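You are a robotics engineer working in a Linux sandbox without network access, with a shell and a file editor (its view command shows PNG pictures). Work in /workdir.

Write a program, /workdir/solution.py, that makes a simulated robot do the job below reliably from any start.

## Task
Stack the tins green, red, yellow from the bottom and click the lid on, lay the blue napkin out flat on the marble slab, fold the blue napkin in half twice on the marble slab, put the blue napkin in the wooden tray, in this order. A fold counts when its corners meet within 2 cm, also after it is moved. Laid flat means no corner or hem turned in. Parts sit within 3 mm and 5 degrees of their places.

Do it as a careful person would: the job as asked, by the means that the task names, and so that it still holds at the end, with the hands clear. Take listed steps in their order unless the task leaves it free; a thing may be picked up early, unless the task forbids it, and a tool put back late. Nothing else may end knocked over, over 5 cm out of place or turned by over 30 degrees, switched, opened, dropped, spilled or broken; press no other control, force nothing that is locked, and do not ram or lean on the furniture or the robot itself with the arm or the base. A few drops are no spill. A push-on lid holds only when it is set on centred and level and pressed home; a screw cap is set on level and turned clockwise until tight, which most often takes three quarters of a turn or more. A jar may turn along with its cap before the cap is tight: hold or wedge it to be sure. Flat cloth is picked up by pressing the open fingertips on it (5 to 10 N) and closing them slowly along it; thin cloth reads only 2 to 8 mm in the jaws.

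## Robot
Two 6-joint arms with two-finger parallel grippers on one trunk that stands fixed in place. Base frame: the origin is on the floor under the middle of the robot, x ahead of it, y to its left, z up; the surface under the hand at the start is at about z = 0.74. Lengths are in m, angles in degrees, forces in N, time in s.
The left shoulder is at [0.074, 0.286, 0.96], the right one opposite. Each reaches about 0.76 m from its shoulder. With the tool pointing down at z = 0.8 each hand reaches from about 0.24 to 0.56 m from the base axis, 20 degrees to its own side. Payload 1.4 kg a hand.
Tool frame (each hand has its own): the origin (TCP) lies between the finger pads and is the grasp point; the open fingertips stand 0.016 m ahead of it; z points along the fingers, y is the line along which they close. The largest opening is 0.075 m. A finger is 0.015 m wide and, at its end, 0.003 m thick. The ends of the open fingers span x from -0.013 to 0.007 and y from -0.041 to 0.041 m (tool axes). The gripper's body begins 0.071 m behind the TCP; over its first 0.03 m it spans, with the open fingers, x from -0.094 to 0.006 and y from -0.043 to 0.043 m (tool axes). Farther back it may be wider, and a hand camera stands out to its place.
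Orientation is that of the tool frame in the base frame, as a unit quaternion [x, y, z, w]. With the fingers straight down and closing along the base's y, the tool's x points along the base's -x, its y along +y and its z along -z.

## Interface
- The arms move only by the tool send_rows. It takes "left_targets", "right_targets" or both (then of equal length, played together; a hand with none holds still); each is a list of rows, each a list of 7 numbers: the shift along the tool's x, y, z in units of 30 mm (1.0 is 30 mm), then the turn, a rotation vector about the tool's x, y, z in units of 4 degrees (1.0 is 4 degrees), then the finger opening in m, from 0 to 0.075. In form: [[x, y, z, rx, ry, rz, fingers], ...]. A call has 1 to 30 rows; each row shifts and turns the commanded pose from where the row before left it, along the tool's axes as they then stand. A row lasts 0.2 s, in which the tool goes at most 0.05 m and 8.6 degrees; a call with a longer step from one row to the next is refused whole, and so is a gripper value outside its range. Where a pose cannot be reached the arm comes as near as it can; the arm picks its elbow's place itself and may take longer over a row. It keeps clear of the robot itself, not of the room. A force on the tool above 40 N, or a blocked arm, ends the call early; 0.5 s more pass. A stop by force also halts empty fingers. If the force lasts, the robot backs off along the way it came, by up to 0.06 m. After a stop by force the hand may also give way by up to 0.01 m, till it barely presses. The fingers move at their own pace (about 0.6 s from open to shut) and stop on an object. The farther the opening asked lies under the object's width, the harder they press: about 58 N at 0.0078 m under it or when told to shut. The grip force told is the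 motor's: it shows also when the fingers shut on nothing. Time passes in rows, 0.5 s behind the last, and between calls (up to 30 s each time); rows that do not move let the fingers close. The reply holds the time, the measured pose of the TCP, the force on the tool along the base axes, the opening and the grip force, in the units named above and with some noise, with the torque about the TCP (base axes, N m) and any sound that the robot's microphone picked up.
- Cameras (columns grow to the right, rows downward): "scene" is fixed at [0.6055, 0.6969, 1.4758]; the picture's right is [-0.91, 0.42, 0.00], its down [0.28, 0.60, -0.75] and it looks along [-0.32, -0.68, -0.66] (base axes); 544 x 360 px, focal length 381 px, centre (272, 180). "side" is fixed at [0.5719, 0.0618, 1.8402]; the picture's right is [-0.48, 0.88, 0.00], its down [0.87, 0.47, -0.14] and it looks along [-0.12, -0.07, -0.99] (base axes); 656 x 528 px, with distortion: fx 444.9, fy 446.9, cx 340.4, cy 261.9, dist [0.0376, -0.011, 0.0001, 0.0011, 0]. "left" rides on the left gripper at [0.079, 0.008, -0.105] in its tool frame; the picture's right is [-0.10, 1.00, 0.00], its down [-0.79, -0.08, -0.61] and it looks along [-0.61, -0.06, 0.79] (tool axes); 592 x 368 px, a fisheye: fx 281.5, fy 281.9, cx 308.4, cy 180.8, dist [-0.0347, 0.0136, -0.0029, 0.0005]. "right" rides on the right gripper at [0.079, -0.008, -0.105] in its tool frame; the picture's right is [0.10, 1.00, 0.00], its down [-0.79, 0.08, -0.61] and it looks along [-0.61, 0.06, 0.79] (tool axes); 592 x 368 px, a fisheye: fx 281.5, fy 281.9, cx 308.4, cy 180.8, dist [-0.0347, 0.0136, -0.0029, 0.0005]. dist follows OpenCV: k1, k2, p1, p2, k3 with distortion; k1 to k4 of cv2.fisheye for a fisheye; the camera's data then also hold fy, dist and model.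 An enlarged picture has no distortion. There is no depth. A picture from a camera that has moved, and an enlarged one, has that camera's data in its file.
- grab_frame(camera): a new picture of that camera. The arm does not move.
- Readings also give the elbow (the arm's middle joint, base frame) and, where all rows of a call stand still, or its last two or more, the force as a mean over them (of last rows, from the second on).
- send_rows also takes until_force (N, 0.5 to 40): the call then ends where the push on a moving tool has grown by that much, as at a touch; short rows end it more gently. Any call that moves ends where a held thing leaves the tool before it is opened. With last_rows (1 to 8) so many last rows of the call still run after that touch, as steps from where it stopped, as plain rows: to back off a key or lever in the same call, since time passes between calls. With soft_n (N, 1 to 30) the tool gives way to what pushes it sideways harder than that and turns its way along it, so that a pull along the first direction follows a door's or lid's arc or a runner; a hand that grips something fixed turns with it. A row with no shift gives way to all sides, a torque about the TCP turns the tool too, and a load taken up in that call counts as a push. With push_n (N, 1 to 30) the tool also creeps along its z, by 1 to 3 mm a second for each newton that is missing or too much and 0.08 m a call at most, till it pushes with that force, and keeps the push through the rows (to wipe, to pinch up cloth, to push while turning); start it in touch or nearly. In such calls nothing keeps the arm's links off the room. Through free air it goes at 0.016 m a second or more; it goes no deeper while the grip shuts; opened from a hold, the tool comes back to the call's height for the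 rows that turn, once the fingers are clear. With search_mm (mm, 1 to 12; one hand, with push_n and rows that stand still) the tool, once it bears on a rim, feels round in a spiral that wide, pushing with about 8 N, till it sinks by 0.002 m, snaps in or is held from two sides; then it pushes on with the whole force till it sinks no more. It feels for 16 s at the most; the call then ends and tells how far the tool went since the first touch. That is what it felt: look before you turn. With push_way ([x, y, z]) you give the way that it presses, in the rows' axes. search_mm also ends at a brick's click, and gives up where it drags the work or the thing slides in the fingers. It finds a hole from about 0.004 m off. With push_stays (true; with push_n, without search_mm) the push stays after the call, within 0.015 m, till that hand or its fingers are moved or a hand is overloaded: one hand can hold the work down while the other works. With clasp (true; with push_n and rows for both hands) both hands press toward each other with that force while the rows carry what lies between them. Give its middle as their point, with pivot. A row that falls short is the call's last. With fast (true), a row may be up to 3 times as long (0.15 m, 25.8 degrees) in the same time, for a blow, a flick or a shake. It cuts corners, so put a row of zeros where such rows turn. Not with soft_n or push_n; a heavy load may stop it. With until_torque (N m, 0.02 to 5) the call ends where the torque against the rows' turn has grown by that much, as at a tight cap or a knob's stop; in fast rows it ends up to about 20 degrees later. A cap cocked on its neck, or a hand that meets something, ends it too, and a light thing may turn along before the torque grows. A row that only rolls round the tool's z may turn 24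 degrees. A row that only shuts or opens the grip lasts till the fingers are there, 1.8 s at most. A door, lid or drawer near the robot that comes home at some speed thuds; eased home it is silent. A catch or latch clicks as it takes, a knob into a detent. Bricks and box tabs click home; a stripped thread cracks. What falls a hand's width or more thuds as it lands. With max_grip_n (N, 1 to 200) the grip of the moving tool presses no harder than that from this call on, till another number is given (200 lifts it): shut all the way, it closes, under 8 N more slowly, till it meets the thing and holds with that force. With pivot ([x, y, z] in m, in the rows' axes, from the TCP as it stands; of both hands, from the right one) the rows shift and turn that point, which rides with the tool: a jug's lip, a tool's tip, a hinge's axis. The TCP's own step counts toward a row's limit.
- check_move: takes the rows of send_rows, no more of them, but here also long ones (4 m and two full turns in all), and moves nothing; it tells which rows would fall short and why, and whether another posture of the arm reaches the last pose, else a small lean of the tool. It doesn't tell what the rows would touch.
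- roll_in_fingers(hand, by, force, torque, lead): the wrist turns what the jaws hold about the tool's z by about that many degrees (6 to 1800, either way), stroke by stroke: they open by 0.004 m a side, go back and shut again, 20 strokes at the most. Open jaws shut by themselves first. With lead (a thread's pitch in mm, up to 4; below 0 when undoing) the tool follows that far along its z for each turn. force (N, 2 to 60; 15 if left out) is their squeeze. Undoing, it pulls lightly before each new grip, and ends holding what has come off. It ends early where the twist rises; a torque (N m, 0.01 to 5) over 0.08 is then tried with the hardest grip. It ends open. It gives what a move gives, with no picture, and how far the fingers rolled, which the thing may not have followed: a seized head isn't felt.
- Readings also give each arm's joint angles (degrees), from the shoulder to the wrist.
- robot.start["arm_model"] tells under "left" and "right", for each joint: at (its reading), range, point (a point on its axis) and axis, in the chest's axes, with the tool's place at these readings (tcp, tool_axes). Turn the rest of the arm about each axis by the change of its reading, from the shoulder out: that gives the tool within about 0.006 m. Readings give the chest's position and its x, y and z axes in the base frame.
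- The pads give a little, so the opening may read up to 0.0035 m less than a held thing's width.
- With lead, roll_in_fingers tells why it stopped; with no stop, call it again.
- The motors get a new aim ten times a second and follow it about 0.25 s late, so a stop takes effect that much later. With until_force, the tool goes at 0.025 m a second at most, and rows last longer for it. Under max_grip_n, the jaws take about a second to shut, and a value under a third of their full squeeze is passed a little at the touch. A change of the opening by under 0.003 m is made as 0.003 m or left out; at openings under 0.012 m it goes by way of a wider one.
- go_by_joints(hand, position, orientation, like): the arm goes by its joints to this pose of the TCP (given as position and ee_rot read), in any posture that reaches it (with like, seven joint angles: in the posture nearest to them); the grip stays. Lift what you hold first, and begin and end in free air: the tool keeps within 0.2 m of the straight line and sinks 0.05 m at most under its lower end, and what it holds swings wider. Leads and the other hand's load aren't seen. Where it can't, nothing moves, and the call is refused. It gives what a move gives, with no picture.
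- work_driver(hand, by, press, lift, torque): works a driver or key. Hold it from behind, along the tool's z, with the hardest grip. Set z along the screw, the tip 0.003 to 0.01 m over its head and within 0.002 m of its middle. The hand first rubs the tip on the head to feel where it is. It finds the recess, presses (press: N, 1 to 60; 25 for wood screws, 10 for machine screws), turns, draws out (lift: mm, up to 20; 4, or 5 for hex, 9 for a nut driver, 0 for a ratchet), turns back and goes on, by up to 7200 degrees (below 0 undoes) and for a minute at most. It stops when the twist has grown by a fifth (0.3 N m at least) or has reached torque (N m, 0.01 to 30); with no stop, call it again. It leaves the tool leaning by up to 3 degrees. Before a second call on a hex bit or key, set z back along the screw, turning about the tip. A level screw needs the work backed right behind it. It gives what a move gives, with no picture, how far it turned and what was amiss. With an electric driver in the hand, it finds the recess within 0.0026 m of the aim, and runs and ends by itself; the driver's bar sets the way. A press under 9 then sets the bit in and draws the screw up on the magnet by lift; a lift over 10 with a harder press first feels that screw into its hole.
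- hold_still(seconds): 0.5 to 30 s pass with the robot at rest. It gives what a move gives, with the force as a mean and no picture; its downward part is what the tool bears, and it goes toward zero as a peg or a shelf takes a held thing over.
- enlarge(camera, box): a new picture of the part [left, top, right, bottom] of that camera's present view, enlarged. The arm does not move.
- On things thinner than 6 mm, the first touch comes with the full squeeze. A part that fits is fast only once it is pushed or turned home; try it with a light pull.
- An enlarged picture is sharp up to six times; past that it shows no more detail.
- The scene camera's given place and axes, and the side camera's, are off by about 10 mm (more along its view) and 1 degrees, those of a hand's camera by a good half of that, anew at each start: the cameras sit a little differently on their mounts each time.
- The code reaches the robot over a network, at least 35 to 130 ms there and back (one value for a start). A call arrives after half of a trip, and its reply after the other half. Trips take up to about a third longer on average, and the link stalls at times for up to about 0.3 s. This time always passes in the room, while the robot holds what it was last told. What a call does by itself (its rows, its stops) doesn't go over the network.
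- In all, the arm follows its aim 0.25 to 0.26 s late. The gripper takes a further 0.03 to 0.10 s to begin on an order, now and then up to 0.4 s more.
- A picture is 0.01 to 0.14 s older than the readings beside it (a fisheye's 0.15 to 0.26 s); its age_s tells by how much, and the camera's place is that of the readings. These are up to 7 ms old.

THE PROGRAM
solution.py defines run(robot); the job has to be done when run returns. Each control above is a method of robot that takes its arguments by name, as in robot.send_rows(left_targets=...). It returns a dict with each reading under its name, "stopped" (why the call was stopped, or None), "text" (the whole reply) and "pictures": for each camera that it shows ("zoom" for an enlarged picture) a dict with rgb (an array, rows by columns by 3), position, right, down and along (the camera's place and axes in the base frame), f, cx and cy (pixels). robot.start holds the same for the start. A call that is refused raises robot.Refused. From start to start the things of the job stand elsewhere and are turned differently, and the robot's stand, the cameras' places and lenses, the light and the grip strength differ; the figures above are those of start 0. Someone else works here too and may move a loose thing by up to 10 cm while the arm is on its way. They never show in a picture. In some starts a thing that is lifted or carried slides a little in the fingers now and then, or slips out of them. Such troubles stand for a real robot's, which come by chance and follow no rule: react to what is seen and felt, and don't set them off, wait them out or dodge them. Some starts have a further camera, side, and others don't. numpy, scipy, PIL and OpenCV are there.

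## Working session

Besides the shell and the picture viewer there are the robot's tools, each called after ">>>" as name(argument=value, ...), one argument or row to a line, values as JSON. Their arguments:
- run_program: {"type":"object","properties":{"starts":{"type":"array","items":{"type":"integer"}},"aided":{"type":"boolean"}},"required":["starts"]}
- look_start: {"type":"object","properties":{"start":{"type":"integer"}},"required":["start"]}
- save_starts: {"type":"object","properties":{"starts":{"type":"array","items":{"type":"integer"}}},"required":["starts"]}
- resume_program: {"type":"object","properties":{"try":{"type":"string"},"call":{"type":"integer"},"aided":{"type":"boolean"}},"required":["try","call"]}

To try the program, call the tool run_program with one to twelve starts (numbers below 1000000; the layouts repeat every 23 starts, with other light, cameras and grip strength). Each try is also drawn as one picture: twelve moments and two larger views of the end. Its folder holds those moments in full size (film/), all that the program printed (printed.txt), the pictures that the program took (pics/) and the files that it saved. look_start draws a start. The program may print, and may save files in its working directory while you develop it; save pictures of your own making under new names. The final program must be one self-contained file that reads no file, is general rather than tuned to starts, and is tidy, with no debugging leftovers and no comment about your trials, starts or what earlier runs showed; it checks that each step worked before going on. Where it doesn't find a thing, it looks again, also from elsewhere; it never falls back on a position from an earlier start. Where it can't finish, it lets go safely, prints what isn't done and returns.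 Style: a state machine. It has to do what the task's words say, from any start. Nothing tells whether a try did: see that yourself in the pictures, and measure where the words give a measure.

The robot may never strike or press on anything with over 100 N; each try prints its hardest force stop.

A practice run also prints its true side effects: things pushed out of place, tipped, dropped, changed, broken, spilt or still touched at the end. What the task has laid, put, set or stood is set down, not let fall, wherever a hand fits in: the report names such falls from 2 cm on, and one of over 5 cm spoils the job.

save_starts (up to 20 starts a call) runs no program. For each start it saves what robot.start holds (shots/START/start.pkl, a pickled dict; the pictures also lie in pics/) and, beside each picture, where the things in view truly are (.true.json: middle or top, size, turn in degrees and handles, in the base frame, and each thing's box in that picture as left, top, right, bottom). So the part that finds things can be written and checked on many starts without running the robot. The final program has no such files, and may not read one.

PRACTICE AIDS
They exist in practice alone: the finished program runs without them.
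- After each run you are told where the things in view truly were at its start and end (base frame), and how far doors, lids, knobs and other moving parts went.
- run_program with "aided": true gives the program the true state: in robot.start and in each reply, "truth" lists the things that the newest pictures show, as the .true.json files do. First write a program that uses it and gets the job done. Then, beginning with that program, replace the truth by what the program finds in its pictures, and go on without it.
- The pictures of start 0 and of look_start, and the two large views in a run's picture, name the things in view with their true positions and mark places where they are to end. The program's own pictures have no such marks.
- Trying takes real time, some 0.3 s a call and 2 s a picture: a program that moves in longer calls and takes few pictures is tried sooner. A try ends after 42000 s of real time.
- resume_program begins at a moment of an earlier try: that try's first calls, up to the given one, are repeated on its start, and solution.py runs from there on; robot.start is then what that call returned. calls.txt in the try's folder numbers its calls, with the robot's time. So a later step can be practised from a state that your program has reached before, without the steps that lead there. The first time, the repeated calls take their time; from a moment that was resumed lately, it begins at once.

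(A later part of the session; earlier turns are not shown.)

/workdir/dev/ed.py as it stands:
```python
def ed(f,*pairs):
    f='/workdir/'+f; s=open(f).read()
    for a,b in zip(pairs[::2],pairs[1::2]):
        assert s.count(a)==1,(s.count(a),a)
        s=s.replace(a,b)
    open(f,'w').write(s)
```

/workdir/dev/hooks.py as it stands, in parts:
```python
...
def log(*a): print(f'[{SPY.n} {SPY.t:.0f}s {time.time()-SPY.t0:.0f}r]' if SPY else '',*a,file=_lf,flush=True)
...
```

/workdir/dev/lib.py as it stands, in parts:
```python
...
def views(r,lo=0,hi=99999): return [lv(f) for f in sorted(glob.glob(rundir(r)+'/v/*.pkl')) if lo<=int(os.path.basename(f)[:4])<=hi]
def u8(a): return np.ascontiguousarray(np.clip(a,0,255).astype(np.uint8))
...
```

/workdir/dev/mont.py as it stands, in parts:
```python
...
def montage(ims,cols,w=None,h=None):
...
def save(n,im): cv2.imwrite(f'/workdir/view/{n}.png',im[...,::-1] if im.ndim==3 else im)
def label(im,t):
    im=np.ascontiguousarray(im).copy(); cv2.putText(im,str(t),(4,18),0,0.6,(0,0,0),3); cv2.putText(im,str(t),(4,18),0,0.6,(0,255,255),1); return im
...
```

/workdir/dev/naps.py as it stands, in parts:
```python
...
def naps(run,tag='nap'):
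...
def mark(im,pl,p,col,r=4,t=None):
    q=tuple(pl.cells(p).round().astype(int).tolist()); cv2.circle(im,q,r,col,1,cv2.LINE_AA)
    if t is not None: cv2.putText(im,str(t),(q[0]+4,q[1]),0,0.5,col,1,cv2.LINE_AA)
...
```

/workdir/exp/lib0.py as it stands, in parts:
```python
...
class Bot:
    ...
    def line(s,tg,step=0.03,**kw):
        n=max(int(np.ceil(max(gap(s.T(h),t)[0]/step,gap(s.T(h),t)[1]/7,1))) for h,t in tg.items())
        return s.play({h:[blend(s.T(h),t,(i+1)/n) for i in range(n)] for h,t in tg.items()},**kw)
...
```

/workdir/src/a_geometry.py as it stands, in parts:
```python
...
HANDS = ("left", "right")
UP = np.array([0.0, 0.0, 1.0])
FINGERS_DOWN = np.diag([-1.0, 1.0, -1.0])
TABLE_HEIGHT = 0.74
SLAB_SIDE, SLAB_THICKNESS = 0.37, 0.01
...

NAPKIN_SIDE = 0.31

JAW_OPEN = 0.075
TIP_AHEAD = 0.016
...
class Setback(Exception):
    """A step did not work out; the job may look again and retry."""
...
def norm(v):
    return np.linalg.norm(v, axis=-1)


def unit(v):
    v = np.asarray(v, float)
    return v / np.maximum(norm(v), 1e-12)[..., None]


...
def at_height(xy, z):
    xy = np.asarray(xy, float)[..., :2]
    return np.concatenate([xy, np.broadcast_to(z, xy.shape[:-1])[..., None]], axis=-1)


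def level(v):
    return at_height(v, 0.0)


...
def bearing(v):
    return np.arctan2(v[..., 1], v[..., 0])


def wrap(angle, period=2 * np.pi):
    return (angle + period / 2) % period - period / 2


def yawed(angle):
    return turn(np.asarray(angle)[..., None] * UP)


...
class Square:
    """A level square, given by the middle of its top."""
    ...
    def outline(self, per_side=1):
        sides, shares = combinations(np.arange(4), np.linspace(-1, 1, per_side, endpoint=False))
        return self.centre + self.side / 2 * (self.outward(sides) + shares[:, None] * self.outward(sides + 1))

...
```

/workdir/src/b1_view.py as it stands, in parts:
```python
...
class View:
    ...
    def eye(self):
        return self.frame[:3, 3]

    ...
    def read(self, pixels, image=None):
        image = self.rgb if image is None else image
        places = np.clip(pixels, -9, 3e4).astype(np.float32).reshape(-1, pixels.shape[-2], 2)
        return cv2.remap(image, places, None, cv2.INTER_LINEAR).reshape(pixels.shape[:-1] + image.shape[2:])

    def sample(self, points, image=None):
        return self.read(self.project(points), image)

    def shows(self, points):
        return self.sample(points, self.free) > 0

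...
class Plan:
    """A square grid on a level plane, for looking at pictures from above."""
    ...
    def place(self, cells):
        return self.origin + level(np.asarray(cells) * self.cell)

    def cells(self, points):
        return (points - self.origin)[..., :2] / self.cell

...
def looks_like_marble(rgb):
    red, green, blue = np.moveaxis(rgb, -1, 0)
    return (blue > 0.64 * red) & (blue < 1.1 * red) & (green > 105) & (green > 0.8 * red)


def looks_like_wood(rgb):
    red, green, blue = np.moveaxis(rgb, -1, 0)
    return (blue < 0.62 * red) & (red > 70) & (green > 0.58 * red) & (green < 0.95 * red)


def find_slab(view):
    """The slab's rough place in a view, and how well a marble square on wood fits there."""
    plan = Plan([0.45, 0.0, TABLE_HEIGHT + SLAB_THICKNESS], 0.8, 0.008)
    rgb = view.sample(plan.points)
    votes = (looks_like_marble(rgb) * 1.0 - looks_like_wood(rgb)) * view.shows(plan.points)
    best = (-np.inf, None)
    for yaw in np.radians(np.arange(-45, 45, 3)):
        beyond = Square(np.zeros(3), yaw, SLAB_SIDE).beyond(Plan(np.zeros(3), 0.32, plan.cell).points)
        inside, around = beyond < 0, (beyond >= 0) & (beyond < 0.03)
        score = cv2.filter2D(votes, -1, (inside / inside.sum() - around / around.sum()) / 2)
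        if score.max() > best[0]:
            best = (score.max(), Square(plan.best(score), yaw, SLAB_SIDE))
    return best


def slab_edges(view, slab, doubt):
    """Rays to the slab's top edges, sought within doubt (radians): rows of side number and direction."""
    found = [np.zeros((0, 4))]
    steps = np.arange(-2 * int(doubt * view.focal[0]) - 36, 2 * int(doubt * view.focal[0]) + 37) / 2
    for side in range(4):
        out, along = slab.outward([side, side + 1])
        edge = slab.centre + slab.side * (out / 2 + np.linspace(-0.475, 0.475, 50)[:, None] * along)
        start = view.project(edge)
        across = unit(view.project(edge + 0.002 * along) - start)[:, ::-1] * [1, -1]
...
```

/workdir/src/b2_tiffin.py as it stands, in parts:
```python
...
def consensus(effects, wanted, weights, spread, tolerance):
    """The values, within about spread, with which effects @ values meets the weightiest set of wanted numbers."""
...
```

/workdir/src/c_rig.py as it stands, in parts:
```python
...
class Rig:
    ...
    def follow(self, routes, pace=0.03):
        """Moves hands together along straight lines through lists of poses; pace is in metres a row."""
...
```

```bash
cd /workdir; cat > src/b3_napkin.py <<'E'


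# ---------------------------------------------------------------- seeing the napkin and the tray

def looks_like_tray(rgb):
    red, green, blue = np.moveaxis(rgb, -1, 0)
    return (2 * green < 0.96 * (red + blue)) & (red > 1.3 * blue) & (green > 0.42 * red) & (red > 45)


def find_tray(view, around):
    """The tray's place near a point, on that level, and how well a reddish square fits there."""
    plan = Plan(around, 0.3, 0.003)
    votes = (2.0 * looks_like_tray(view.sample(plan.points)) - 1) * view.shows(plan.points)
    return best_square(plan, votes, TRAY_SIDE)


def blueness(rgb):
    return np.log((rgb[..., 2] + 12) / (rgb[..., 0] + 12))


def morph(mask, operation, radius):
    kernel = cv2.getStructuringElement(cv2.MORPH_ELLIPSE, (2 * radius + 1, 2 * radius + 1))
    return cv2.morphologyEx(mask.astype(np.uint8), operation, kernel) > 0


def fit_line(points, start, end, doubt=0.02):
    """Shifts the ends of a stretch sideways, by about doubt at most, onto the line that most of the points follow."""
    along = unit(level(end - start))
    across = np.cross(UP, along)
    shares = (points - start) @ along / norm(level(end - start))
    shifts = consensus(np.c_[1 - shares, shares], (points - start) @ across, np.ones(len(points)), np.full(2, doubt), 0.003)
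    return np.array([start, end]) + shifts[:, None] * across


class Cloth:
    """The napkin's silhouette on a plan with millimetre cells, pieced together from views."""

    def __init__(self, plan, views):
        self.plan = plan
        self.shown, self.blue, stripes = np.zeros((3, *plan.points.shape[:2]), bool)
        for view in views:
            rgb, fresh = view.sample(plan.points), view.shows(plan.points) & ~self.shown
            blue = morph(fresh & (blueness(rgb) > 0.28), cv2.MORPH_OPEN, 1)
            if blue.any():
                stripes |= fresh & (blueness(rgb) > -0.09) & (rgb[..., 1] < 2.15 * np.median(rgb[blue, 1]))
            self.shown |= fresh
            self.blue |= blue
        stripes = morph(stripes & morph(self.blue, cv2.MORPH_DILATE, 9), cv2.MORPH_OPEN, 2)
        labels, _ = ndimage.label(ndimage.binary_fill_holes(morph(self.blue | stripes, cv2.MORPH_CLOSE, 9)))
        self.mask = (labels > 0) & (labels == np.bincount(labels.ravel(), self.blue.ravel()).argmax())
        self.share = self.mask.sum() * (plan.cell / NAPKIN_SIDE) ** 2
        if self.share < 0.03:
            raise Setback("the napkin is not in sight")
        self.centre = plan.points[self.mask].mean(0)
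        self.hidden = plan.points[morph(self.mask, cv2.MORPH_DILATE, 12) & ~self.shown][::40]
        columns, rows = cv2.findContours(self.mask.astype(np.uint8), cv2.RETR_EXTERNAL, cv2.CHAIN_APPROX_NONE)[0][0][::3, 0].T
        border = plan.points[rows, columns]
        in_view = morph(self.shown, cv2.MORPH_ERODE, 6)[rows, columns]
        self.outline = border[in_view]
        self.inward = unit(np.cross(np.roll(border, -6, 0) - np.roll(border, 6, 0), UP))[in_view]
        self.hemness = np.real(self._weave()[rows, columns][in_view] * np.exp(-4j * bearing(self.inward)))

    def _weave(self):
        """The local direction of the check, as complex numbers with four times its bearing."""
        down, across = np.gradient(cv2.GaussianBlur(self.blue.astype(np.float32), (0, 0), 2))
        weights = np.hypot(down, across) * morph(self.mask, cv2.MORPH_ERODE, 4)
        angles = 4 * np.arctan2(down, across)
        real, imaginary, total = (cv2.GaussianBlur(weights * part, (0, 0), 14) for part in (np.cos(angles), np.sin(angles), 1))
        return (real + 1j * imaginary) / (total + 1e-4)

    def near_hem(self):
        """The right and left end of the longest straight piece of outline that faces the robot."""
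        points = self.outline[(self.inward[:, 0] > 0.7) & (self.hemness > 0)]
        if len(points) < 10:
            return np.array([self.centre, self.centre])
        start, end = fit_line(points, *(np.median(points, 0) + [[0, -0.15, 0], [0, 0.15, 0]]), 0.06)
        along = unit(end - start)
        places = (self.outline[norm(np.cross(level(self.outline - start), along)) < 0.012] - start) @ along
        return start + np.array([[places.min()], [places.max()]]) * along

    def corners(self):
        """The corners of the best four-sided figure: near right, far right, far left, near left."""
        box = self.plan.place(cv2.boxPoints(cv2.minAreaRect(self.plan.cells(self.outline).astype(np.float32))))
        box = at_height(box[np.argsort(bearing(box - box.mean(0)))], self.centre[2])
        lines = []
        for start, end in zip(box, np.roll(box, -1, 0)):
            inward = np.cross(UP, unit(end - start))
            points = self.outline[(self.inward @ inward > 0.8) & ((self.outline - start) @ inward < 0.05)]
            lines.append(np.cross(*at_height(fit_line(points, start, end), 1.0)))
        crossings = np.cross(np.roll(lines, 1, 0), lines)
        return at_height(crossings / crossings[:, 2:], self.centre[2])

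    def gaps(self, points):
        """How far points lie from the outline."""
        return cdist(points[:, :2], self.outline[:, :2]).min(1)

    def edge_offset(self, point, inward, doubt=0.03, reach=0.025):
        """How far the outline lies inward of where it was expected to pass a point, or None if it is not seen there."""
        offsets, beside = (self.outline - point) @ inward, (self.outline - point) @ np.cross(UP, inward)
        near = (self.inward @ inward > 0.8) & (np.abs(offsets) < doubt) & (np.abs(beside) < reach)
        return np.median(offsets[near]) if near.sum() >= 4 else None
E
python3 - <<'E'
import sys; sys.path.insert(0,'dev')
from ed import ed
ed('src/a_geometry.py','NAPKIN_SIDE = 0.31\n','NAPKIN_SIDE = 0.31\nTRAY_SIDE, TRAY_WALL, TRAY_FLOOR, TRAY_HEIGHT = 0.215, 0.005, 0.005, 0.022\n',
'UP = np.array([0.0, 0.0, 1.0])','AHEAD, LEFT, UP = np.eye(3)')
s=open('src/b1_view.py').read()
a=s.index('def find_slab'); b=s.index('def slab_edges')
s=s[:a]+'''def best_square(plan, votes, side):
    """The square with most votes inside and fewest around it, after its score (1 at best)."""
    best = (-np.inf, None)
    for yaw in np.radians(np.arange(-45, 45, 3)):
        patch = Plan(np.zeros(3), round(0.9 * side / plan.cell) * plan.cell, plan.cell)
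        beyond = Square(np.zeros(3), yaw, side).beyond(patch.points)
        inside, around = beyond < 0, (beyond >= 0) & (beyond < 0.08 * side)
        score = cv2.filter2D(votes, -1, (inside / inside.sum() - around / around.sum()) / 2)
        if score.max() > best[0]:
            best = (score.max(), Square(plan.best(score), yaw, side))
    return best


def find_slab(view):
    """The slab's rough place in a view, and how well a marble square on wood fits there."""
    plan = Plan([0.45, 0.0, TABLE_HEIGHT + SLAB_THICKNESS], 0.8, 0.008)
    rgb = view.sample(plan.points)
    return best_square(plan, (looks_like_marble(rgb) * 1.0 - looks_like_wood(rgb)) * view.shows(plan.points), SLAB_SIDE)


'''+s[b:]
open('src/b1_view.py','w').write(s)
E
cat > /tmp/a.py <<'E'
import sys,time; sys.path.insert(0,'dev')
from naps import *
ims=[]
for d in naps('032')[1:25:2]:
    t0=time.time(); pl=Plan(d['c'],0.22,0.001); C=Cloth(pl,[d['v']]); im=u8(d['v'].sample(pl.points))
    for p,n,h in list(zip(C.outline,C.inward,C.hemness))[::2]:
        cv2.line(im,tuple(pl.cells(p).astype(int).tolist()),tuple(pl.cells(p-0.008*n).astype(int).tolist()),(255,0,0) if h<0 else (255,255,0) if h<0.6 else (0,255,0),1)
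    for p in C.near_hem(): mark(im,pl,p,(255,0,255))
    for p in C.corners(): mark(im,pl,p,(0,0,0))
    ims.append(im[:,70:370])
print(time.time()-t0)
save('v',montage(ims,6))
E=[]
for r in glob.glob('runs/032*')+glob.glob('runs/015*'):
    for d in views(r[5:],0,400)[::3]:
        if 'slab' not in d or 'wooden tray' not in d['truth'] or d['n']<73: continue
        sl=d['slab']; t=d['truth']['wooden tray']; c=sl.centre+(np.array(t['centre'])-d['truth']['marble slab']['top'])@yawed(sl.yaw).T
        vis=d['v'].shows(Square(c,0,0.24).outline(8)).mean()
        if vis<0.4 or norm(level(d['v'].eye-c))>0.3: continue
        q,T=find_tray(d['v'],at_height(c+[.05,.03,0],0.76)); E.append(np.r_[vis,q,(T.centre-c)[:2]*1e3,np.degrees(wrap(T.yaw-np.radians(t['yaw']),np.pi/2))])
print(np.array(sorted(E,key=lambda e:e[0]))[::2].round(2))
E
python3 /tmp/a.py
```

```text
0.05605125427246094
[[  0.41   0.32  -4.    -9.   -11.  ]
 [  0.44   0.34 -13.    -9.     6.  ]
 [  0.47   0.29 -31.   234.    -2.  ]
 [  0.5    0.36 -10.     0.     1.  ]
 [  0.53   0.33  77.   234.    -2.  ]
 [  0.59   0.33  86.   237.    -2.  ]
 [  0.72   0.33  -1.    -3.     1.  ]]
```

View /workdir/view/v.png

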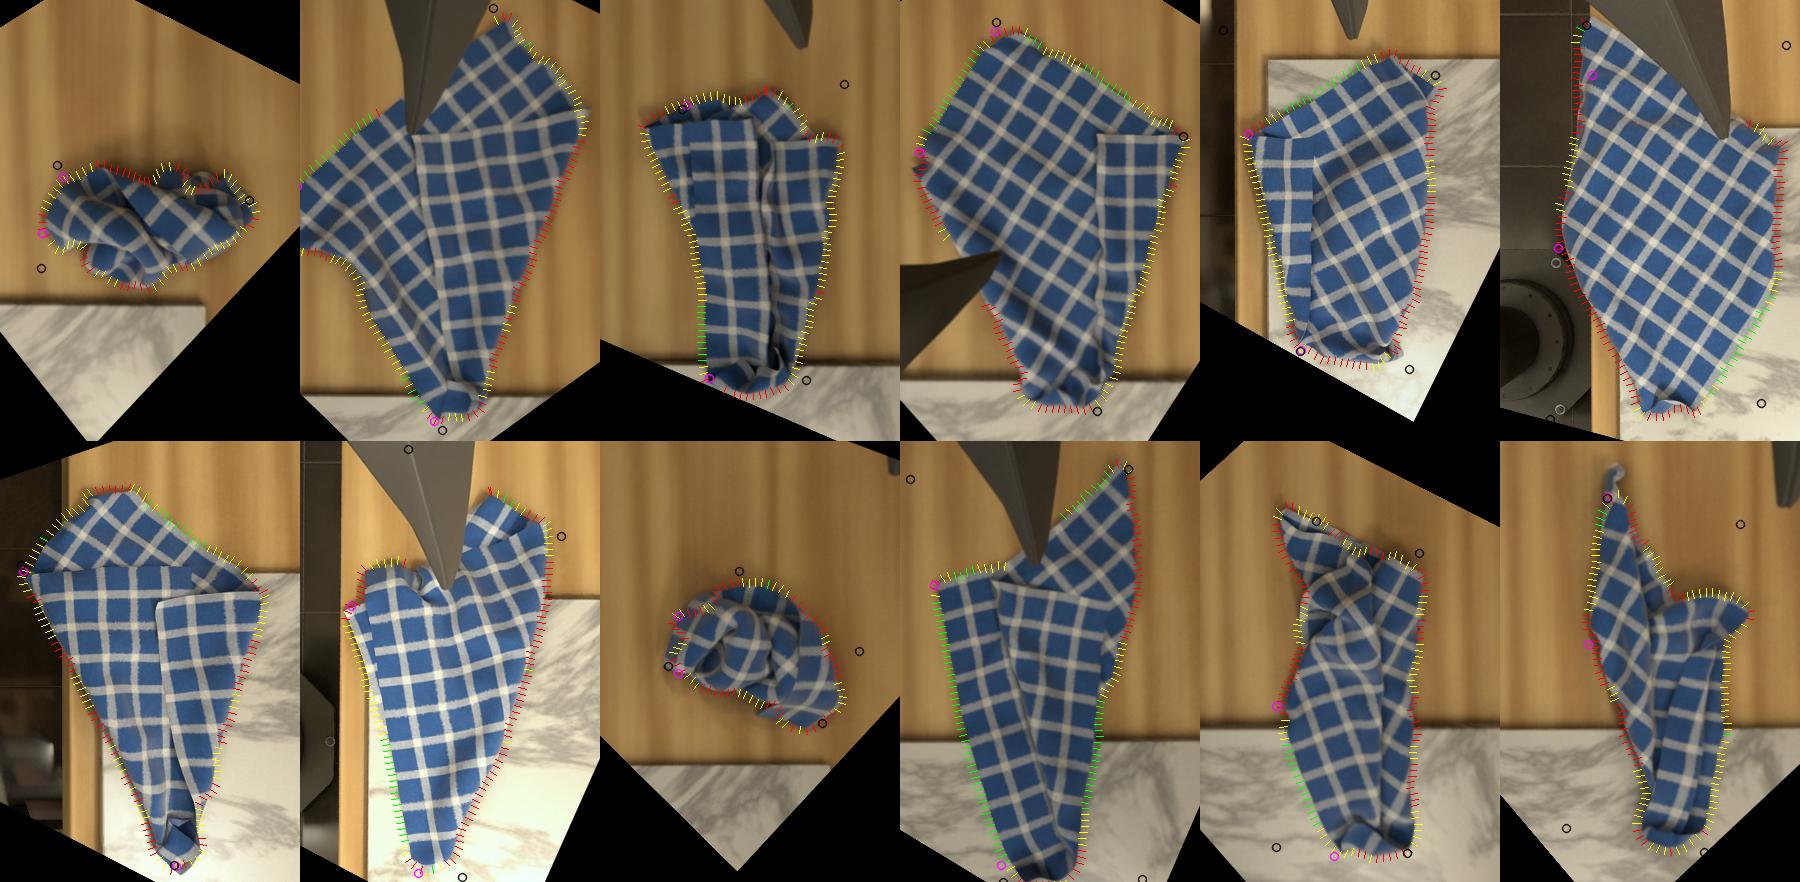

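```bash
cd /workdir && ls && wc -l src/*.py dev/*.py dev/exp/*.py && cat src/a_geometry.py
```

```text
__pycache__
dev
exp
pics
runs
shots
solution.py
src
start0
view
  247 src/a_geometry.py
  179 src/b1_view.py
  117 src/b2_tiffin.py
  101 src/b3_napkin.py
  434 src/c_rig.py
  268 src/d_tiffin.py
  130 src/e_cloth.py
   56 src/f_job.py
   16 dev/cal1.py
   27 dev/cal2.py
   15 dev/cal5.py
   16 dev/clothhooks.py
    6 dev/ed.py
   40 dev/hooks.py
   19 dev/id2.py
   32 dev/jobhooks.py
   28 dev/lib.py
    7 dev/m.py
   19 dev/mont.py
   25 dev/naps.py
   15 dev/show.py
   13 dev/summ.py
   20 dev/t_fit.py
   23 dev/t_kin.py
   22 dev/t_tins.py
    7 dev/v.py
    5 dev/v1.py
   11 dev/v2.py
 1898 totalwc: 'dev/exp/*.py': No such file or directory
```

```bash
cd /workdir && cat src/c_rig.py
```

```text
# ---------------------------------------------------------------- the arms

# Balls that wrap the hand: x, y, z from the shut fingertips, the share of the opening that adds to y, and the radius.
HAND_BALLS = np.array([[x, side * y, z, side / 2, radius]
                       for x, y, z, radius in [(-0.003, 0.001, -0.012, 0.012), (-0.014, 0.003, -0.042, 0.021),
                                               (-0.015, 0.008, -0.078, 0.025), (-0.07, 0.008, -0.078, 0.025)]
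                       for side in (-1, 1)] + [[0.083, 0, -0.128, 0, 0.025], [-0.044, 0, -0.11, 0, 0.05]])
ARM_RADII = np.r_[HAND_BALLS[:, 4], 0.045, 0.045, 0.05, 0.045, 0.045, 0.055, 0.045, 0.045, 0.055]
NO_ARM = np.zeros((len(ARM_RADII), 3))
OPEN_FINGERTIPS = np.array([[0.0064, -0.039, -0.001], [0.0064, 0.039, -0.001]])
FINGER_SHAPE = np.array([[0.009, -0.002, 0.002], [0.009, 0.006, 0.002], [-0.008, -0.002, 0.002],
                         [-0.06, -0.002, -0.085], [0.004, -0.002, -0.085], [0.004, 0.03, -0.085]])
PALM_SHAPE = np.array(list(itertools.product((-0.094, 0.008), (-0.046, 0.046), (-0.08, -0.117))))


def arms_apart(balls, others):
    squares = np.sum(balls ** 2, -1)[..., None] + np.sum(others ** 2, -1)[..., None, :] - 2 * balls @ np.swapaxes(others, -1, -2)
    return (np.sqrt(np.abs(squares)) - ARM_RADII[:, None] - ARM_RADII).min((-1, -2))


class Arm:
    """One arm: its readings, what it was last told, and how its true pose differs from the read one."""

    # Spreads of the calibrated errors: joint zeros, sag per N m, the camera's mount and the arm's.
    SPREAD = np.r_[np.radians([0.6, 0.6, 0.6, 3, 2.5, 3]), np.radians([0.01, 0.04, 0.04, 0.3, 0.3, 0.3]),
                   [0.008] * 3, np.radians([0.5] * 3), [0.004] * 3, np.radians([0.3, 1.0, 0.1])]
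    SAG = np.radians([0, 0.14, 0, 0.35, 0.7, 0])
    PLAY = np.radians(0.12)

    def __init__(self, name, start):
        self.name = name
        chest = pose(np.array(start["chest axes"]).T, start["chest position"])
        self.chain = Chain(start["arm_model"][name], chest)
        self.lens = View(start["pictures"][name])
        self.mount = inverse(self.chain.tool) @ self.lens.frame
        self.errors = np.zeros(len(self.SPREAD))
        self.play = np.zeros(6)
        self.balance = np.ones(3, np.float32)
        self.read(start)
        self.aim = self.angles
        self.jaw = self.opening

    def read(self, reply):
        axes = Rotation.from_quat(reply[self.name + "_ee_rot"]).as_matrix()
        self.angles = self.chain.solve(pose(axes, reply[self.name + "_position"] + TIP_AHEAD * axes[:, 2]))[0]
        self.opening = float(np.clip(reply[self.name + "_opening"], 0, JAW_OPEN))
        self.squeeze = reply[self.name + "_finger_force"]
        self.force = np.array(reply.get(self.name + "_mean force", reply[self.name + "_wrist_force"]))

    def _bend(self, angles, errors):
        """True minus read joint angles."""
        hand = self.chain.forward(angles) @ np.array([-0.04, 0, -0.12, 1])
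        return errors[:6] + (self.SAG + errors[6:12]) * self.chain.torques(angles, hand[..., :3], -10 * UP)

    def _stand(self, errors):
        """How the whole arm is displaced; the readings are about right in the home posture."""
        home = self.chain.forward(self.chain.home + self._bend(self.chain.home, errors))
        return shifted(small_pose(errors[18:]), self.chain.tool[:3, 3]) @ pose(np.eye(3), -home[:3, 3])

    def true_pose(self, angles, errors=None, play=None):
        errors = self.errors if errors is None else errors
        bent = angles + self._bend(angles, errors) + (self.play if play is None else play)
        return self._stand(errors) @ self.chain.forward(bent)

    def camera_in_hand(self, errors=None):
        errors = self.errors if errors is None else errors
        return self.mount @ small_pose(errors[12:18])

    def solve(self, target):
        """The joint readings at which the hand truly has a pose, and the degrees of room there."""
        angles, room = self.chain.solve(inverse(self._stand(self.errors)) @ target)
        angles = angles - self._bend(angles, self.errors) - self.play
        return angles, np.minimum(self.chain.solve(self.chain.forward(angles))[1], room + 2)

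    @property
    def pose(self):
        return self.true_pose(self.angles)

    @property
    def tip(self):
        return self.pose[:3, 3]

    def outward(self, point):
        return bearing(point - self.chain.foot)

    def distance(self, point):
        return norm(level(point - self.chain.foot))

    def balls(self, angles, opening=None):
        """The middles of balls with ARM_RADII that wrap the arm, from the fingertips to the shoulder."""
        points, axes = self.chain.joints(angles)
        shoulder, elbow, knuckle, wrist = np.moveaxis(points[..., 1:5, :], -2, 0)
        motor = wrist - 0.06 * self.chain.signs[4] * axes[..., 4, :]
        limbs = np.stack([motor, wrist, *np.linspace(knuckle, elbow, 4), *np.linspace(elbow, shoulder, 4)[1:]], -2)
        hand = HAND_BALLS[:, :3] + HAND_BALLS[:, 3:4] * [0, self.opening if opening is None else opening, 0]
        return np.concatenate([apply(self.true_pose(angles), hand), limbs], -2)


class Rig:
    """Both arms with their cameras, and what they have to keep clear of."""

    def __init__(self, robot):
        self.robot = robot
        self.arms = self.left, self.right = [Arm(name, robot.start) for name in HANDS]
        self.slab = None
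        self.posts = {"mast": (2 * UP, 0.04)}
        self.sounds = ""
        self.random = np.random.default_rng(0)

    def other(self, arm):
        return self.right if arm is self.left else self.left

    def nearer(self, point):
        return min(self.arms, key=lambda arm: arm.distance(point))

    @property
    def table(self):
        return TABLE_HEIGHT if self.slab is None else self.slab.centre[2] - SLAB_THICKNESS

    def on_surface(self, points):
        return at_height(points, self.table + SLAB_THICKNESS * (self.slab.beyond(level(points)) < 0))

    # ------------------------------------------------------------ keeping clear

    def clearance(self, arm, angles, opening=JAW_OPEN, ignore=(), other_balls=None):
        """The least distance of the arm from the table, the robot and the upright things in posts."""
        balls, other = arm.balls(angles, opening), self.other(arm)
        others = other.balls(other.angles) if other_balls is None else other_balls
        hand, both_radii = slice(len(HAND_BALLS)), ARM_RADII[:, None] + ARM_RADII
        trunk_edge = arm.chain.foot + [0.11, 0, -0.05]
        gaps = [(balls[..., 4:, 2] - ARM_RADII[4:]).min(-1) - self.table,
                arms_apart(balls, others),
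                (norm(balls[..., hand, None, :] - balls[..., None, -3:, :]) - both_radii[hand, -3:]).min((-1, -2)) - 0.015,
                (norm(np.maximum(balls - trunk_edge, 0)[..., ::2]) - ARM_RADII)[..., :-3].min(-1)]
        for name, (top, radius) in self.posts.items():
            if name not in ignore:
                beside, above = norm(level(balls - top)) - radius, balls[..., 2] - top[2]
                gaps.append((np.hypot(np.maximum(beside, 0), np.maximum(above, 0)) - ARM_RADII).min(-1))
        return np.min(gaps, axis=0)

    def strain(self, arm, targets, opening, ignore=(), other_balls=None):
        """A cost for poses: small in easy reach, infinite out of reach or too close to something."""
        angles, room = arm.solve(targets)
        clear = self.clearance(arm, angles, opening, ignore, other_balls)
        cost = np.maximum(12 - room, 0) / 12 + np.maximum(0.025 - clear, 0) / 0.025
        return np.where((room > 2) & (clear > 0.004), cost, np.inf)

    @staticmethod
    def cheapest_route(arm, options, costs, start):
        """Picks one pose from each row of options so that costs and joint travel are least; returns poses and cost."""
        totals, previous, choices = np.zeros(1), arm.solve(start)[0][None], []
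        for angles, cost in zip(arm.solve(options)[0], costs):
            ways = totals + 10 * cdist(angles, previous, "sqeuclidean")
            totals, previous = ways.min(1) + cost, angles
            choices.append(ways.argmin(1))
        picks = [totals.argmin()]
        for choice in choices[:0:-1]:
            picks.insert(0, choice[picks[0]])
        return options[np.arange(len(options)), picks], totals.min()

    # ------------------------------------------------------------ moving

    def note(self, reply):
        for arm in self.arms:
            arm.read(reply)
        self.sounds += " ".join(line for line in reply["text"].splitlines() if line.startswith("heard"))

    def wait(self, seconds=0.5):
        self.note(self.robot.hold_still(seconds=seconds))

    def send(self, tracks, jaws=None):
        """Plays one list of joint aims per arm, a row each."""
        rows = {}
        for arm, track in tracks.items():
            poses = arm.chain.forward(np.array([arm.aim, *track])) @ pose(np.eye(3), -TIP_AHEAD * UP)
            steps = inverse(poses[:-1]) @ poses[1:]
            openings = np.broadcast_to((jaws or {}).get(arm, arm.jaw), len(track))
            rows[arm] = np.c_[steps[:, :3, 3] / 0.03, np.degrees(rotvec_of(steps[:, :3, :3])) / 4, openings]
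        for first in range(0, len(track), 30):
            reply = self.robot.send_rows(**{arm.name + "_targets": rows[arm][first:first + 30].tolist() for arm in rows})
            self.note(reply)
            for arm, track in tracks.items():
                arm.aim, arm.jaw = track[:first + 30][-1], rows[arm][:first + 30][-1, 6]
            if reply["stopped"] or "out of reach" in reply["text"]:
                for arm in tracks:
                    arm.aim = arm.angles
                raise Setback(f"the arm was stopped: {reply['stopped'] or 'out of reach'}")

    def swing(self, goals, pace=0.045):
        """Moves arms straight in joint space."""
        count = 1
        while True:
            tracks = {arm: np.linspace(arm.aim, goal, count + 1) for arm, goal in goals.items()}
            steps = [gap(arm.chain.forward(track[:-1]), arm.chain.forward(track[1:])) for arm, track in tracks.items()]
            excess = max(max(way.max() / pace, angle.max() / 8) for way, angle in steps)
            if excess <= 1:
                return self.send({arm: track[1:] for arm, track in tracks.items()})
            count = int(np.ceil(count * excess))

    def follow(self, routes, pace=0.03):
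        """Moves hands together along straight lines through lists of poses; pace is in metres a row."""
        routes = {arm: np.array([arm.pose, *route]) for arm, route in routes.items()}
        needs = [np.maximum(way / pace, angle / 7) for way, angle in (gap(r[:-1], r[1:]) for r in routes.values())]
        counts = np.maximum(np.ceil(np.max(needs, axis=0)), 1).astype(int)
        tracks = {}
        for arm, route in routes.items():
            poses = np.concatenate([blend(a, b, np.arange(1, n + 1) / n) for a, b, n in zip(route, route[1:], counts)])
            angles, room = arm.solve(poses)
            if room.min() < -12:
                raise Setback(f"the {arm.name} arm cannot follow its way")
            tracks[arm] = np.clip(angles, *arm.chain.limits.T)
        self.send(tracks)

    def go(self, arm, target, pace=0.03):
        self.follow({arm: [target]}, pace)

    def travel(self, arm, target, opening=JAW_OPEN):
        """Takes an empty hand to a pose, by a detour if something is in the way."""
        goal, widest = arm.solve(target)[0], max(opening, arm.opening)
        arm.jaw = opening
        need = min(0.025, self.clearance(arm, np.array([arm.angles, goal]), widest).min() - 0.003)
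        if self.clearance(arm, np.linspace(arm.angles, goal, 25), widest).min() < need:
            middle = (arm.angles + goal) / 2
            vias = middle + self.random.normal(size=(200, 6)) * np.linspace(0.1, 0.6, 200)[:, None]
            vias = vias[arm.chain.solve(arm.chain.forward(vias))[1] > 3]
            ways = np.concatenate([np.linspace(arm.angles, vias, 14), np.linspace(vias, goal, 14)])
            clear = self.clearance(arm, ways, widest).min(0)
            if clear.max() < min(need, 0.003):
                raise Setback(f"no free way for the {arm.name} arm")
            self.swing({arm: vias[np.argmax(np.minimum(clear, need) - 0.002 * norm(vias - middle))]})
        self.swing({arm: goal})

    def settle(self, targets, within=0.001, tries=8):
        """Nudges the aims until the joints' friction and sag no longer keep the hands off their poses."""
        for _ in range(tries):
            aims = {}
            for arm, target in targets.items():
                way, angle = gap(arm.pose, target)
                if way > within or angle > 1.0:
                    aims[arm] = arm.aim + np.clip(arm.solve(target)[0] - arm.angles, -0.03, 0.03)
            if not aims:
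                break
            self.swing(aims)

    def press(self, forces, rows=2):
        """Shifts the aims so that the soft joints add these forces at the fingertips."""
        self.send({arm: np.linspace(arm.aim, arm.aim + arm.chain.torques(arm.angles, arm.tip, force) / JOINT_STIFFNESS, rows + 1)[1:]
                   for arm, force in forces.items()})

    def set_jaws(self, openings):
        self.send({arm: [arm.aim] for arm in openings}, openings)

    def rest_pose(self, arm):
        side = np.sign(arm.chain.foot[1])
        return hand_pose(at_height(arm.chain.foot + 0.27 * heading(0.7 * side), 1.03), 0.7 * side, 0.4)

    def rest(self, arm):
        if gap(arm.pose, self.rest_pose(arm))[0] > 0.03:
            self.travel(arm, self.rest_pose(arm))

    # ------------------------------------------------------------ looking

    def sight(self, arm, poses, points):
        """Which points the camera would see, past its open fingers and the other arm, from hand poses."""
        cameras = poses @ arm.camera_in_hand()
        local = apply(inverse(cameras), points)
        across, down = np.moveaxis(local[..., :2] / np.maximum(local[..., 2:], 1e-3), -1, 0)
        past_fingers = (down < -0.16 + 0.7 * np.clip(np.abs(across) - 0.35, 0, 0.6)) | ((np.abs(across) < 0.18) & (down < 0.2))
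        other = self.other(arm)
        eyes = cameras[..., None, :3, 3]
        balls = other.balls(other.angles) - eyes
        rays = unit(points - eyes)
        along = np.maximum(rays @ np.swapaxes(balls, -1, -2), 0)
        past_arm = (norm(balls)[..., None, :] ** 2 - along ** 2 > ARM_RADII ** 2)[..., 2:].all(-1)
        return past_fingers & past_arm & (np.abs(across) < 1.0) & (down > -1.05)

    def lookouts(self, arm, middle, heights, count=6000):
        """Reachable, clear hand poses around a point, and their joint angles."""
        random = self.random.uniform
        swing = arm.outward(middle) + random(-0.7, 0.7, count)
        tips = at_height(arm.chain.foot + random(0.15, 0.62, (count, 1)) * heading(swing), self.table + random(*heights, count))
        poses = hand_pose(tips, swing + random(-1.8, 1.8, count), random(0, 0.9, count), swing + random(-1.2, 1.2, count))
        poses = poses[(arm.chain.solve(poses)[1] > 7) & (tips[:, 0] > 0.24) & (np.abs(swing) < 1.2)]
        angles = arm.solve(poses)[0]
        clear = self.clearance(arm, angles) > 0.03
        return poses[clear], angles[clear]

    def go_look(self, arm, points, steepness=1.0, away_from=None):
        """Takes an open hand to where its camera sees the points at about that sine of slope, and returns the view."""
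        middle = points.mean(0)
        poses, angles = self.lookouts(arm, middle, (0.14, 0.45))
        eyes = (poses @ arm.camera_in_hand())[:, :3, 3]
        score = (4 * self.sight(arm, poses, points).mean(1) - 2 * np.abs(unit(eyes[:, None] - points)[..., 2] - steepness).mean(1)
                 - 0.05 * np.abs(angles - arm.angles).max(1))
        if away_from is not None:
            score += 3 * np.minimum(norm(eyes - away_from), 0.2)
        self.travel(arm, poses[score.argmax()])
        return self.look(arm, points)

    def snapshot(self, arm, points):
        """An enlarged picture from a hand's camera that takes in the points, with the robot masked out."""
        self.wait()
        lens = arm.lens
        lens.frame = arm.pose @ arm.camera_in_hand()
        pixels = np.clip(lens.project(points), [60, 0], lens.size - [60, 0])
        low = np.minimum(pixels.min(0), lens.size - 100)
        box = np.r_[low, np.maximum(pixels.max(0), low + [100, 40])]
        view = View(self.robot.enlarge(camera=arm.name, box=[int(v) for v in box])["pictures"]["zoom"])
        view.frame = lens.frame
        view.rgb *= arm.balance
        view.cover(apply(arm.pose, PALM_SHAPE))
        for side in (-1, 1):
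            view.cover(apply(arm.pose, (FINGER_SHAPE + [0, arm.opening / 2, 0]) * [1, side, 1]))
        other = self.other(arm)
        for middle, radius in zip(other.balls(other.angles), ARM_RADII):
            view.cover(middle + ring(0, radius) @ turn_onto(UP, middle - view.eye).T)
        return view

    def register(self, arm, view, spread, doubts):
        """Corrects a view's pose, and the arm's play with it, by the slab's edges; returns those edges."""
        def camera(play):
            return arm.true_pose(arm.angles, play=play) @ arm.camera_in_hand()

        for doubt in doubts:
            edges = slab_edges(view, self.slab, doubt)
            arm.play = least_squares(lambda play: np.r_[edge_misfit(camera(play), edges, self.slab), play / spread],
                                     np.zeros(6), loss="soft_l1", x_scale=0.01).x
            view.frame = camera(arm.play)
        return edges

    def look(self, arm, points):
        arm.play = np.zeros(6)
        view = self.snapshot(arm, points)
        self.register(arm, view, Arm.PLAY, [0.02])
        return view

    # ------------------------------------------------------------ calibrating

    def locate_slab(self):
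        """Finds the slab roughly, from the hands' present places or else from others."""
        for swing in (None, 0.0, -0.6, 0.6):
            if swing is not None:
                self.swing({arm: arm.solve(hand_pose(at_height(arm.chain.foot + 0.27 * heading(swing), 1.0), swing, 0.25))[0]
                            for arm in self.arms})
            cameras = HANDS + ("scene",)
            views = [View(self.robot.grab_frame(camera=name)["pictures"][name]) for name in cameras]
            score, slab = max((find_slab(view) for view in views), key=lambda found: found[0])
            if score > 0.45:
                self.slab = slab
                return
        raise Setback("the marble slab is not in sight")

    def measure_fingertips(self, arm):
        """Holds the open fingers in front of the slab and returns the rays to their tips."""
        poses, angles = self.lookouts(arm, self.slab.centre, (0.12, 0.2))
        eyes = (poses @ arm.camera_in_hand())[:, None, :3, 3]
        rays = unit(apply(poses, OPEN_FINGERTIPS) - eyes)
        behind = eyes + rays * (self.slab.centre[2] - eyes[..., 2:]) / np.minimum(rays[..., 2:], -0.01)
        order = np.argsort(self.slab.beyond(behind).max(1) + 0.02 * np.abs(angles - arm.angles).max(1))
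        for choice in order[:40:10]:
            self.travel(arm, poses[choice])
            tips = apply(arm.pose, OPEN_FINGERTIPS)
            view = self.snapshot(arm, apply(arm.pose, ring(0, 0.058)))
            rays = find_fingertips(view, view.project(tips))
            if rays is not None:
                return rays
        raise Setback(f"the {arm.name} fingertips cannot be made out")

    def sight_slab(self, arm, count=10):
        """Views the slab from postures that differ much; returns joint angles, view and edge rays for each."""
        outline = self.slab.outline(8)
        poses, angles = self.lookouts(arm, self.slab.centre, (0.12, 0.35))
        seen = self.sight(arm, poses, outline).mean(1)
        good = seen >= min(0.6, np.percentile(seen, 90))
        poses, angles, chosen = poses[good], angles[good], [seen[good].argmax()]
        weights = np.array([2, 2, 1.5, 2, 2, 0.7])
        while len(chosen) < count:
            chosen.append(norm((angles[:, None] - angles[chosen]) * weights).min(1).argmax())
        sightings = []
        while chosen:
            nearest = min(chosen, key=lambda i: np.abs(angles[i] - arm.angles).max())
            chosen.remove(nearest)
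            self.travel(arm, poses[nearest])
            view = self.snapshot(arm, Square(self.slab.centre, self.slab.yaw, SLAB_SIDE + 0.08).outline(4))
            edges = self.register(arm, view, 0.06, [0.13, 0.05, 0.012])
            arm.play = np.zeros(6)
            if len(set(edges[:, 0])) >= 3:
                sightings.append((arm.angles, view, edges))
        if len(sightings) < 6:
            raise Setback(f"the {arm.name} camera saw too little of the slab")
        return list(zip(*sightings))

    def calibrate(self):
        """Fits both arms' errors and the slab's place to views of the slab and of the fingertips."""
        angles, views, edges, tips = {}, {}, {}, {}
        for arm in self.arms:
            self.rest(self.other(arm))
            angles[arm], views[arm], edges[arm] = self.sight_slab(arm)
            tips[arm] = self.measure_fingertips(arm)
        spread = np.r_[0.05, 0.05, 0.003, 0.1, Arm.SPREAD, Arm.SPREAD]

        def unpack(values):
            values = values * spread
            slab = Square(self.slab.centre + values[:3], self.slab.yaw + values[3], SLAB_SIDE)
            return slab, dict(zip(self.arms, values[4:].reshape(2, -1)))

        def cameras(arm, errors):
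            return arm.true_pose(np.array(angles[arm]), errors[arm]) @ arm.camera_in_hand(errors[arm])

        def misfit(values):
            slab, errors = unpack(values)
            parts = [values]
            for arm in self.arms:
                rays = unit(apply(inverse(arm.camera_in_hand(errors[arm])), OPEN_FINGERTIPS))
                parts.append((rays - tips[arm]).ravel() / 0.002)
                parts += [edge_misfit(camera, seen, slab) / 2 for camera, seen in zip(cameras(arm, errors), edges[arm])]
            return np.concatenate(parts)

        values = np.zeros(len(spread))
        for doubt in (0.015, 0.006, 0.004):
            values = least_squares(misfit, values, loss="soft_l1", max_nfev=25, ftol=1e-4).x
            slab, errors = unpack(values)
            for arm in self.arms:
                for view, camera in zip(views[arm], cameras(arm, errors)):
                    view.frame = camera
                edges[arm] = [slab_edges(view, slab, doubt) for view in views[arm]]
        if np.median(np.abs(misfit(values))) > 0.7 or min(sum(map(len, edges[arm])) for arm in self.arms) < 500:
            raise Setback("the views of the slab do not agree")
        self.slab = slab
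        for arm in self.arms:
            arm.errors = errors[arm]
            arm.balance = arm.balance * white_balance(views[arm], slab)
```

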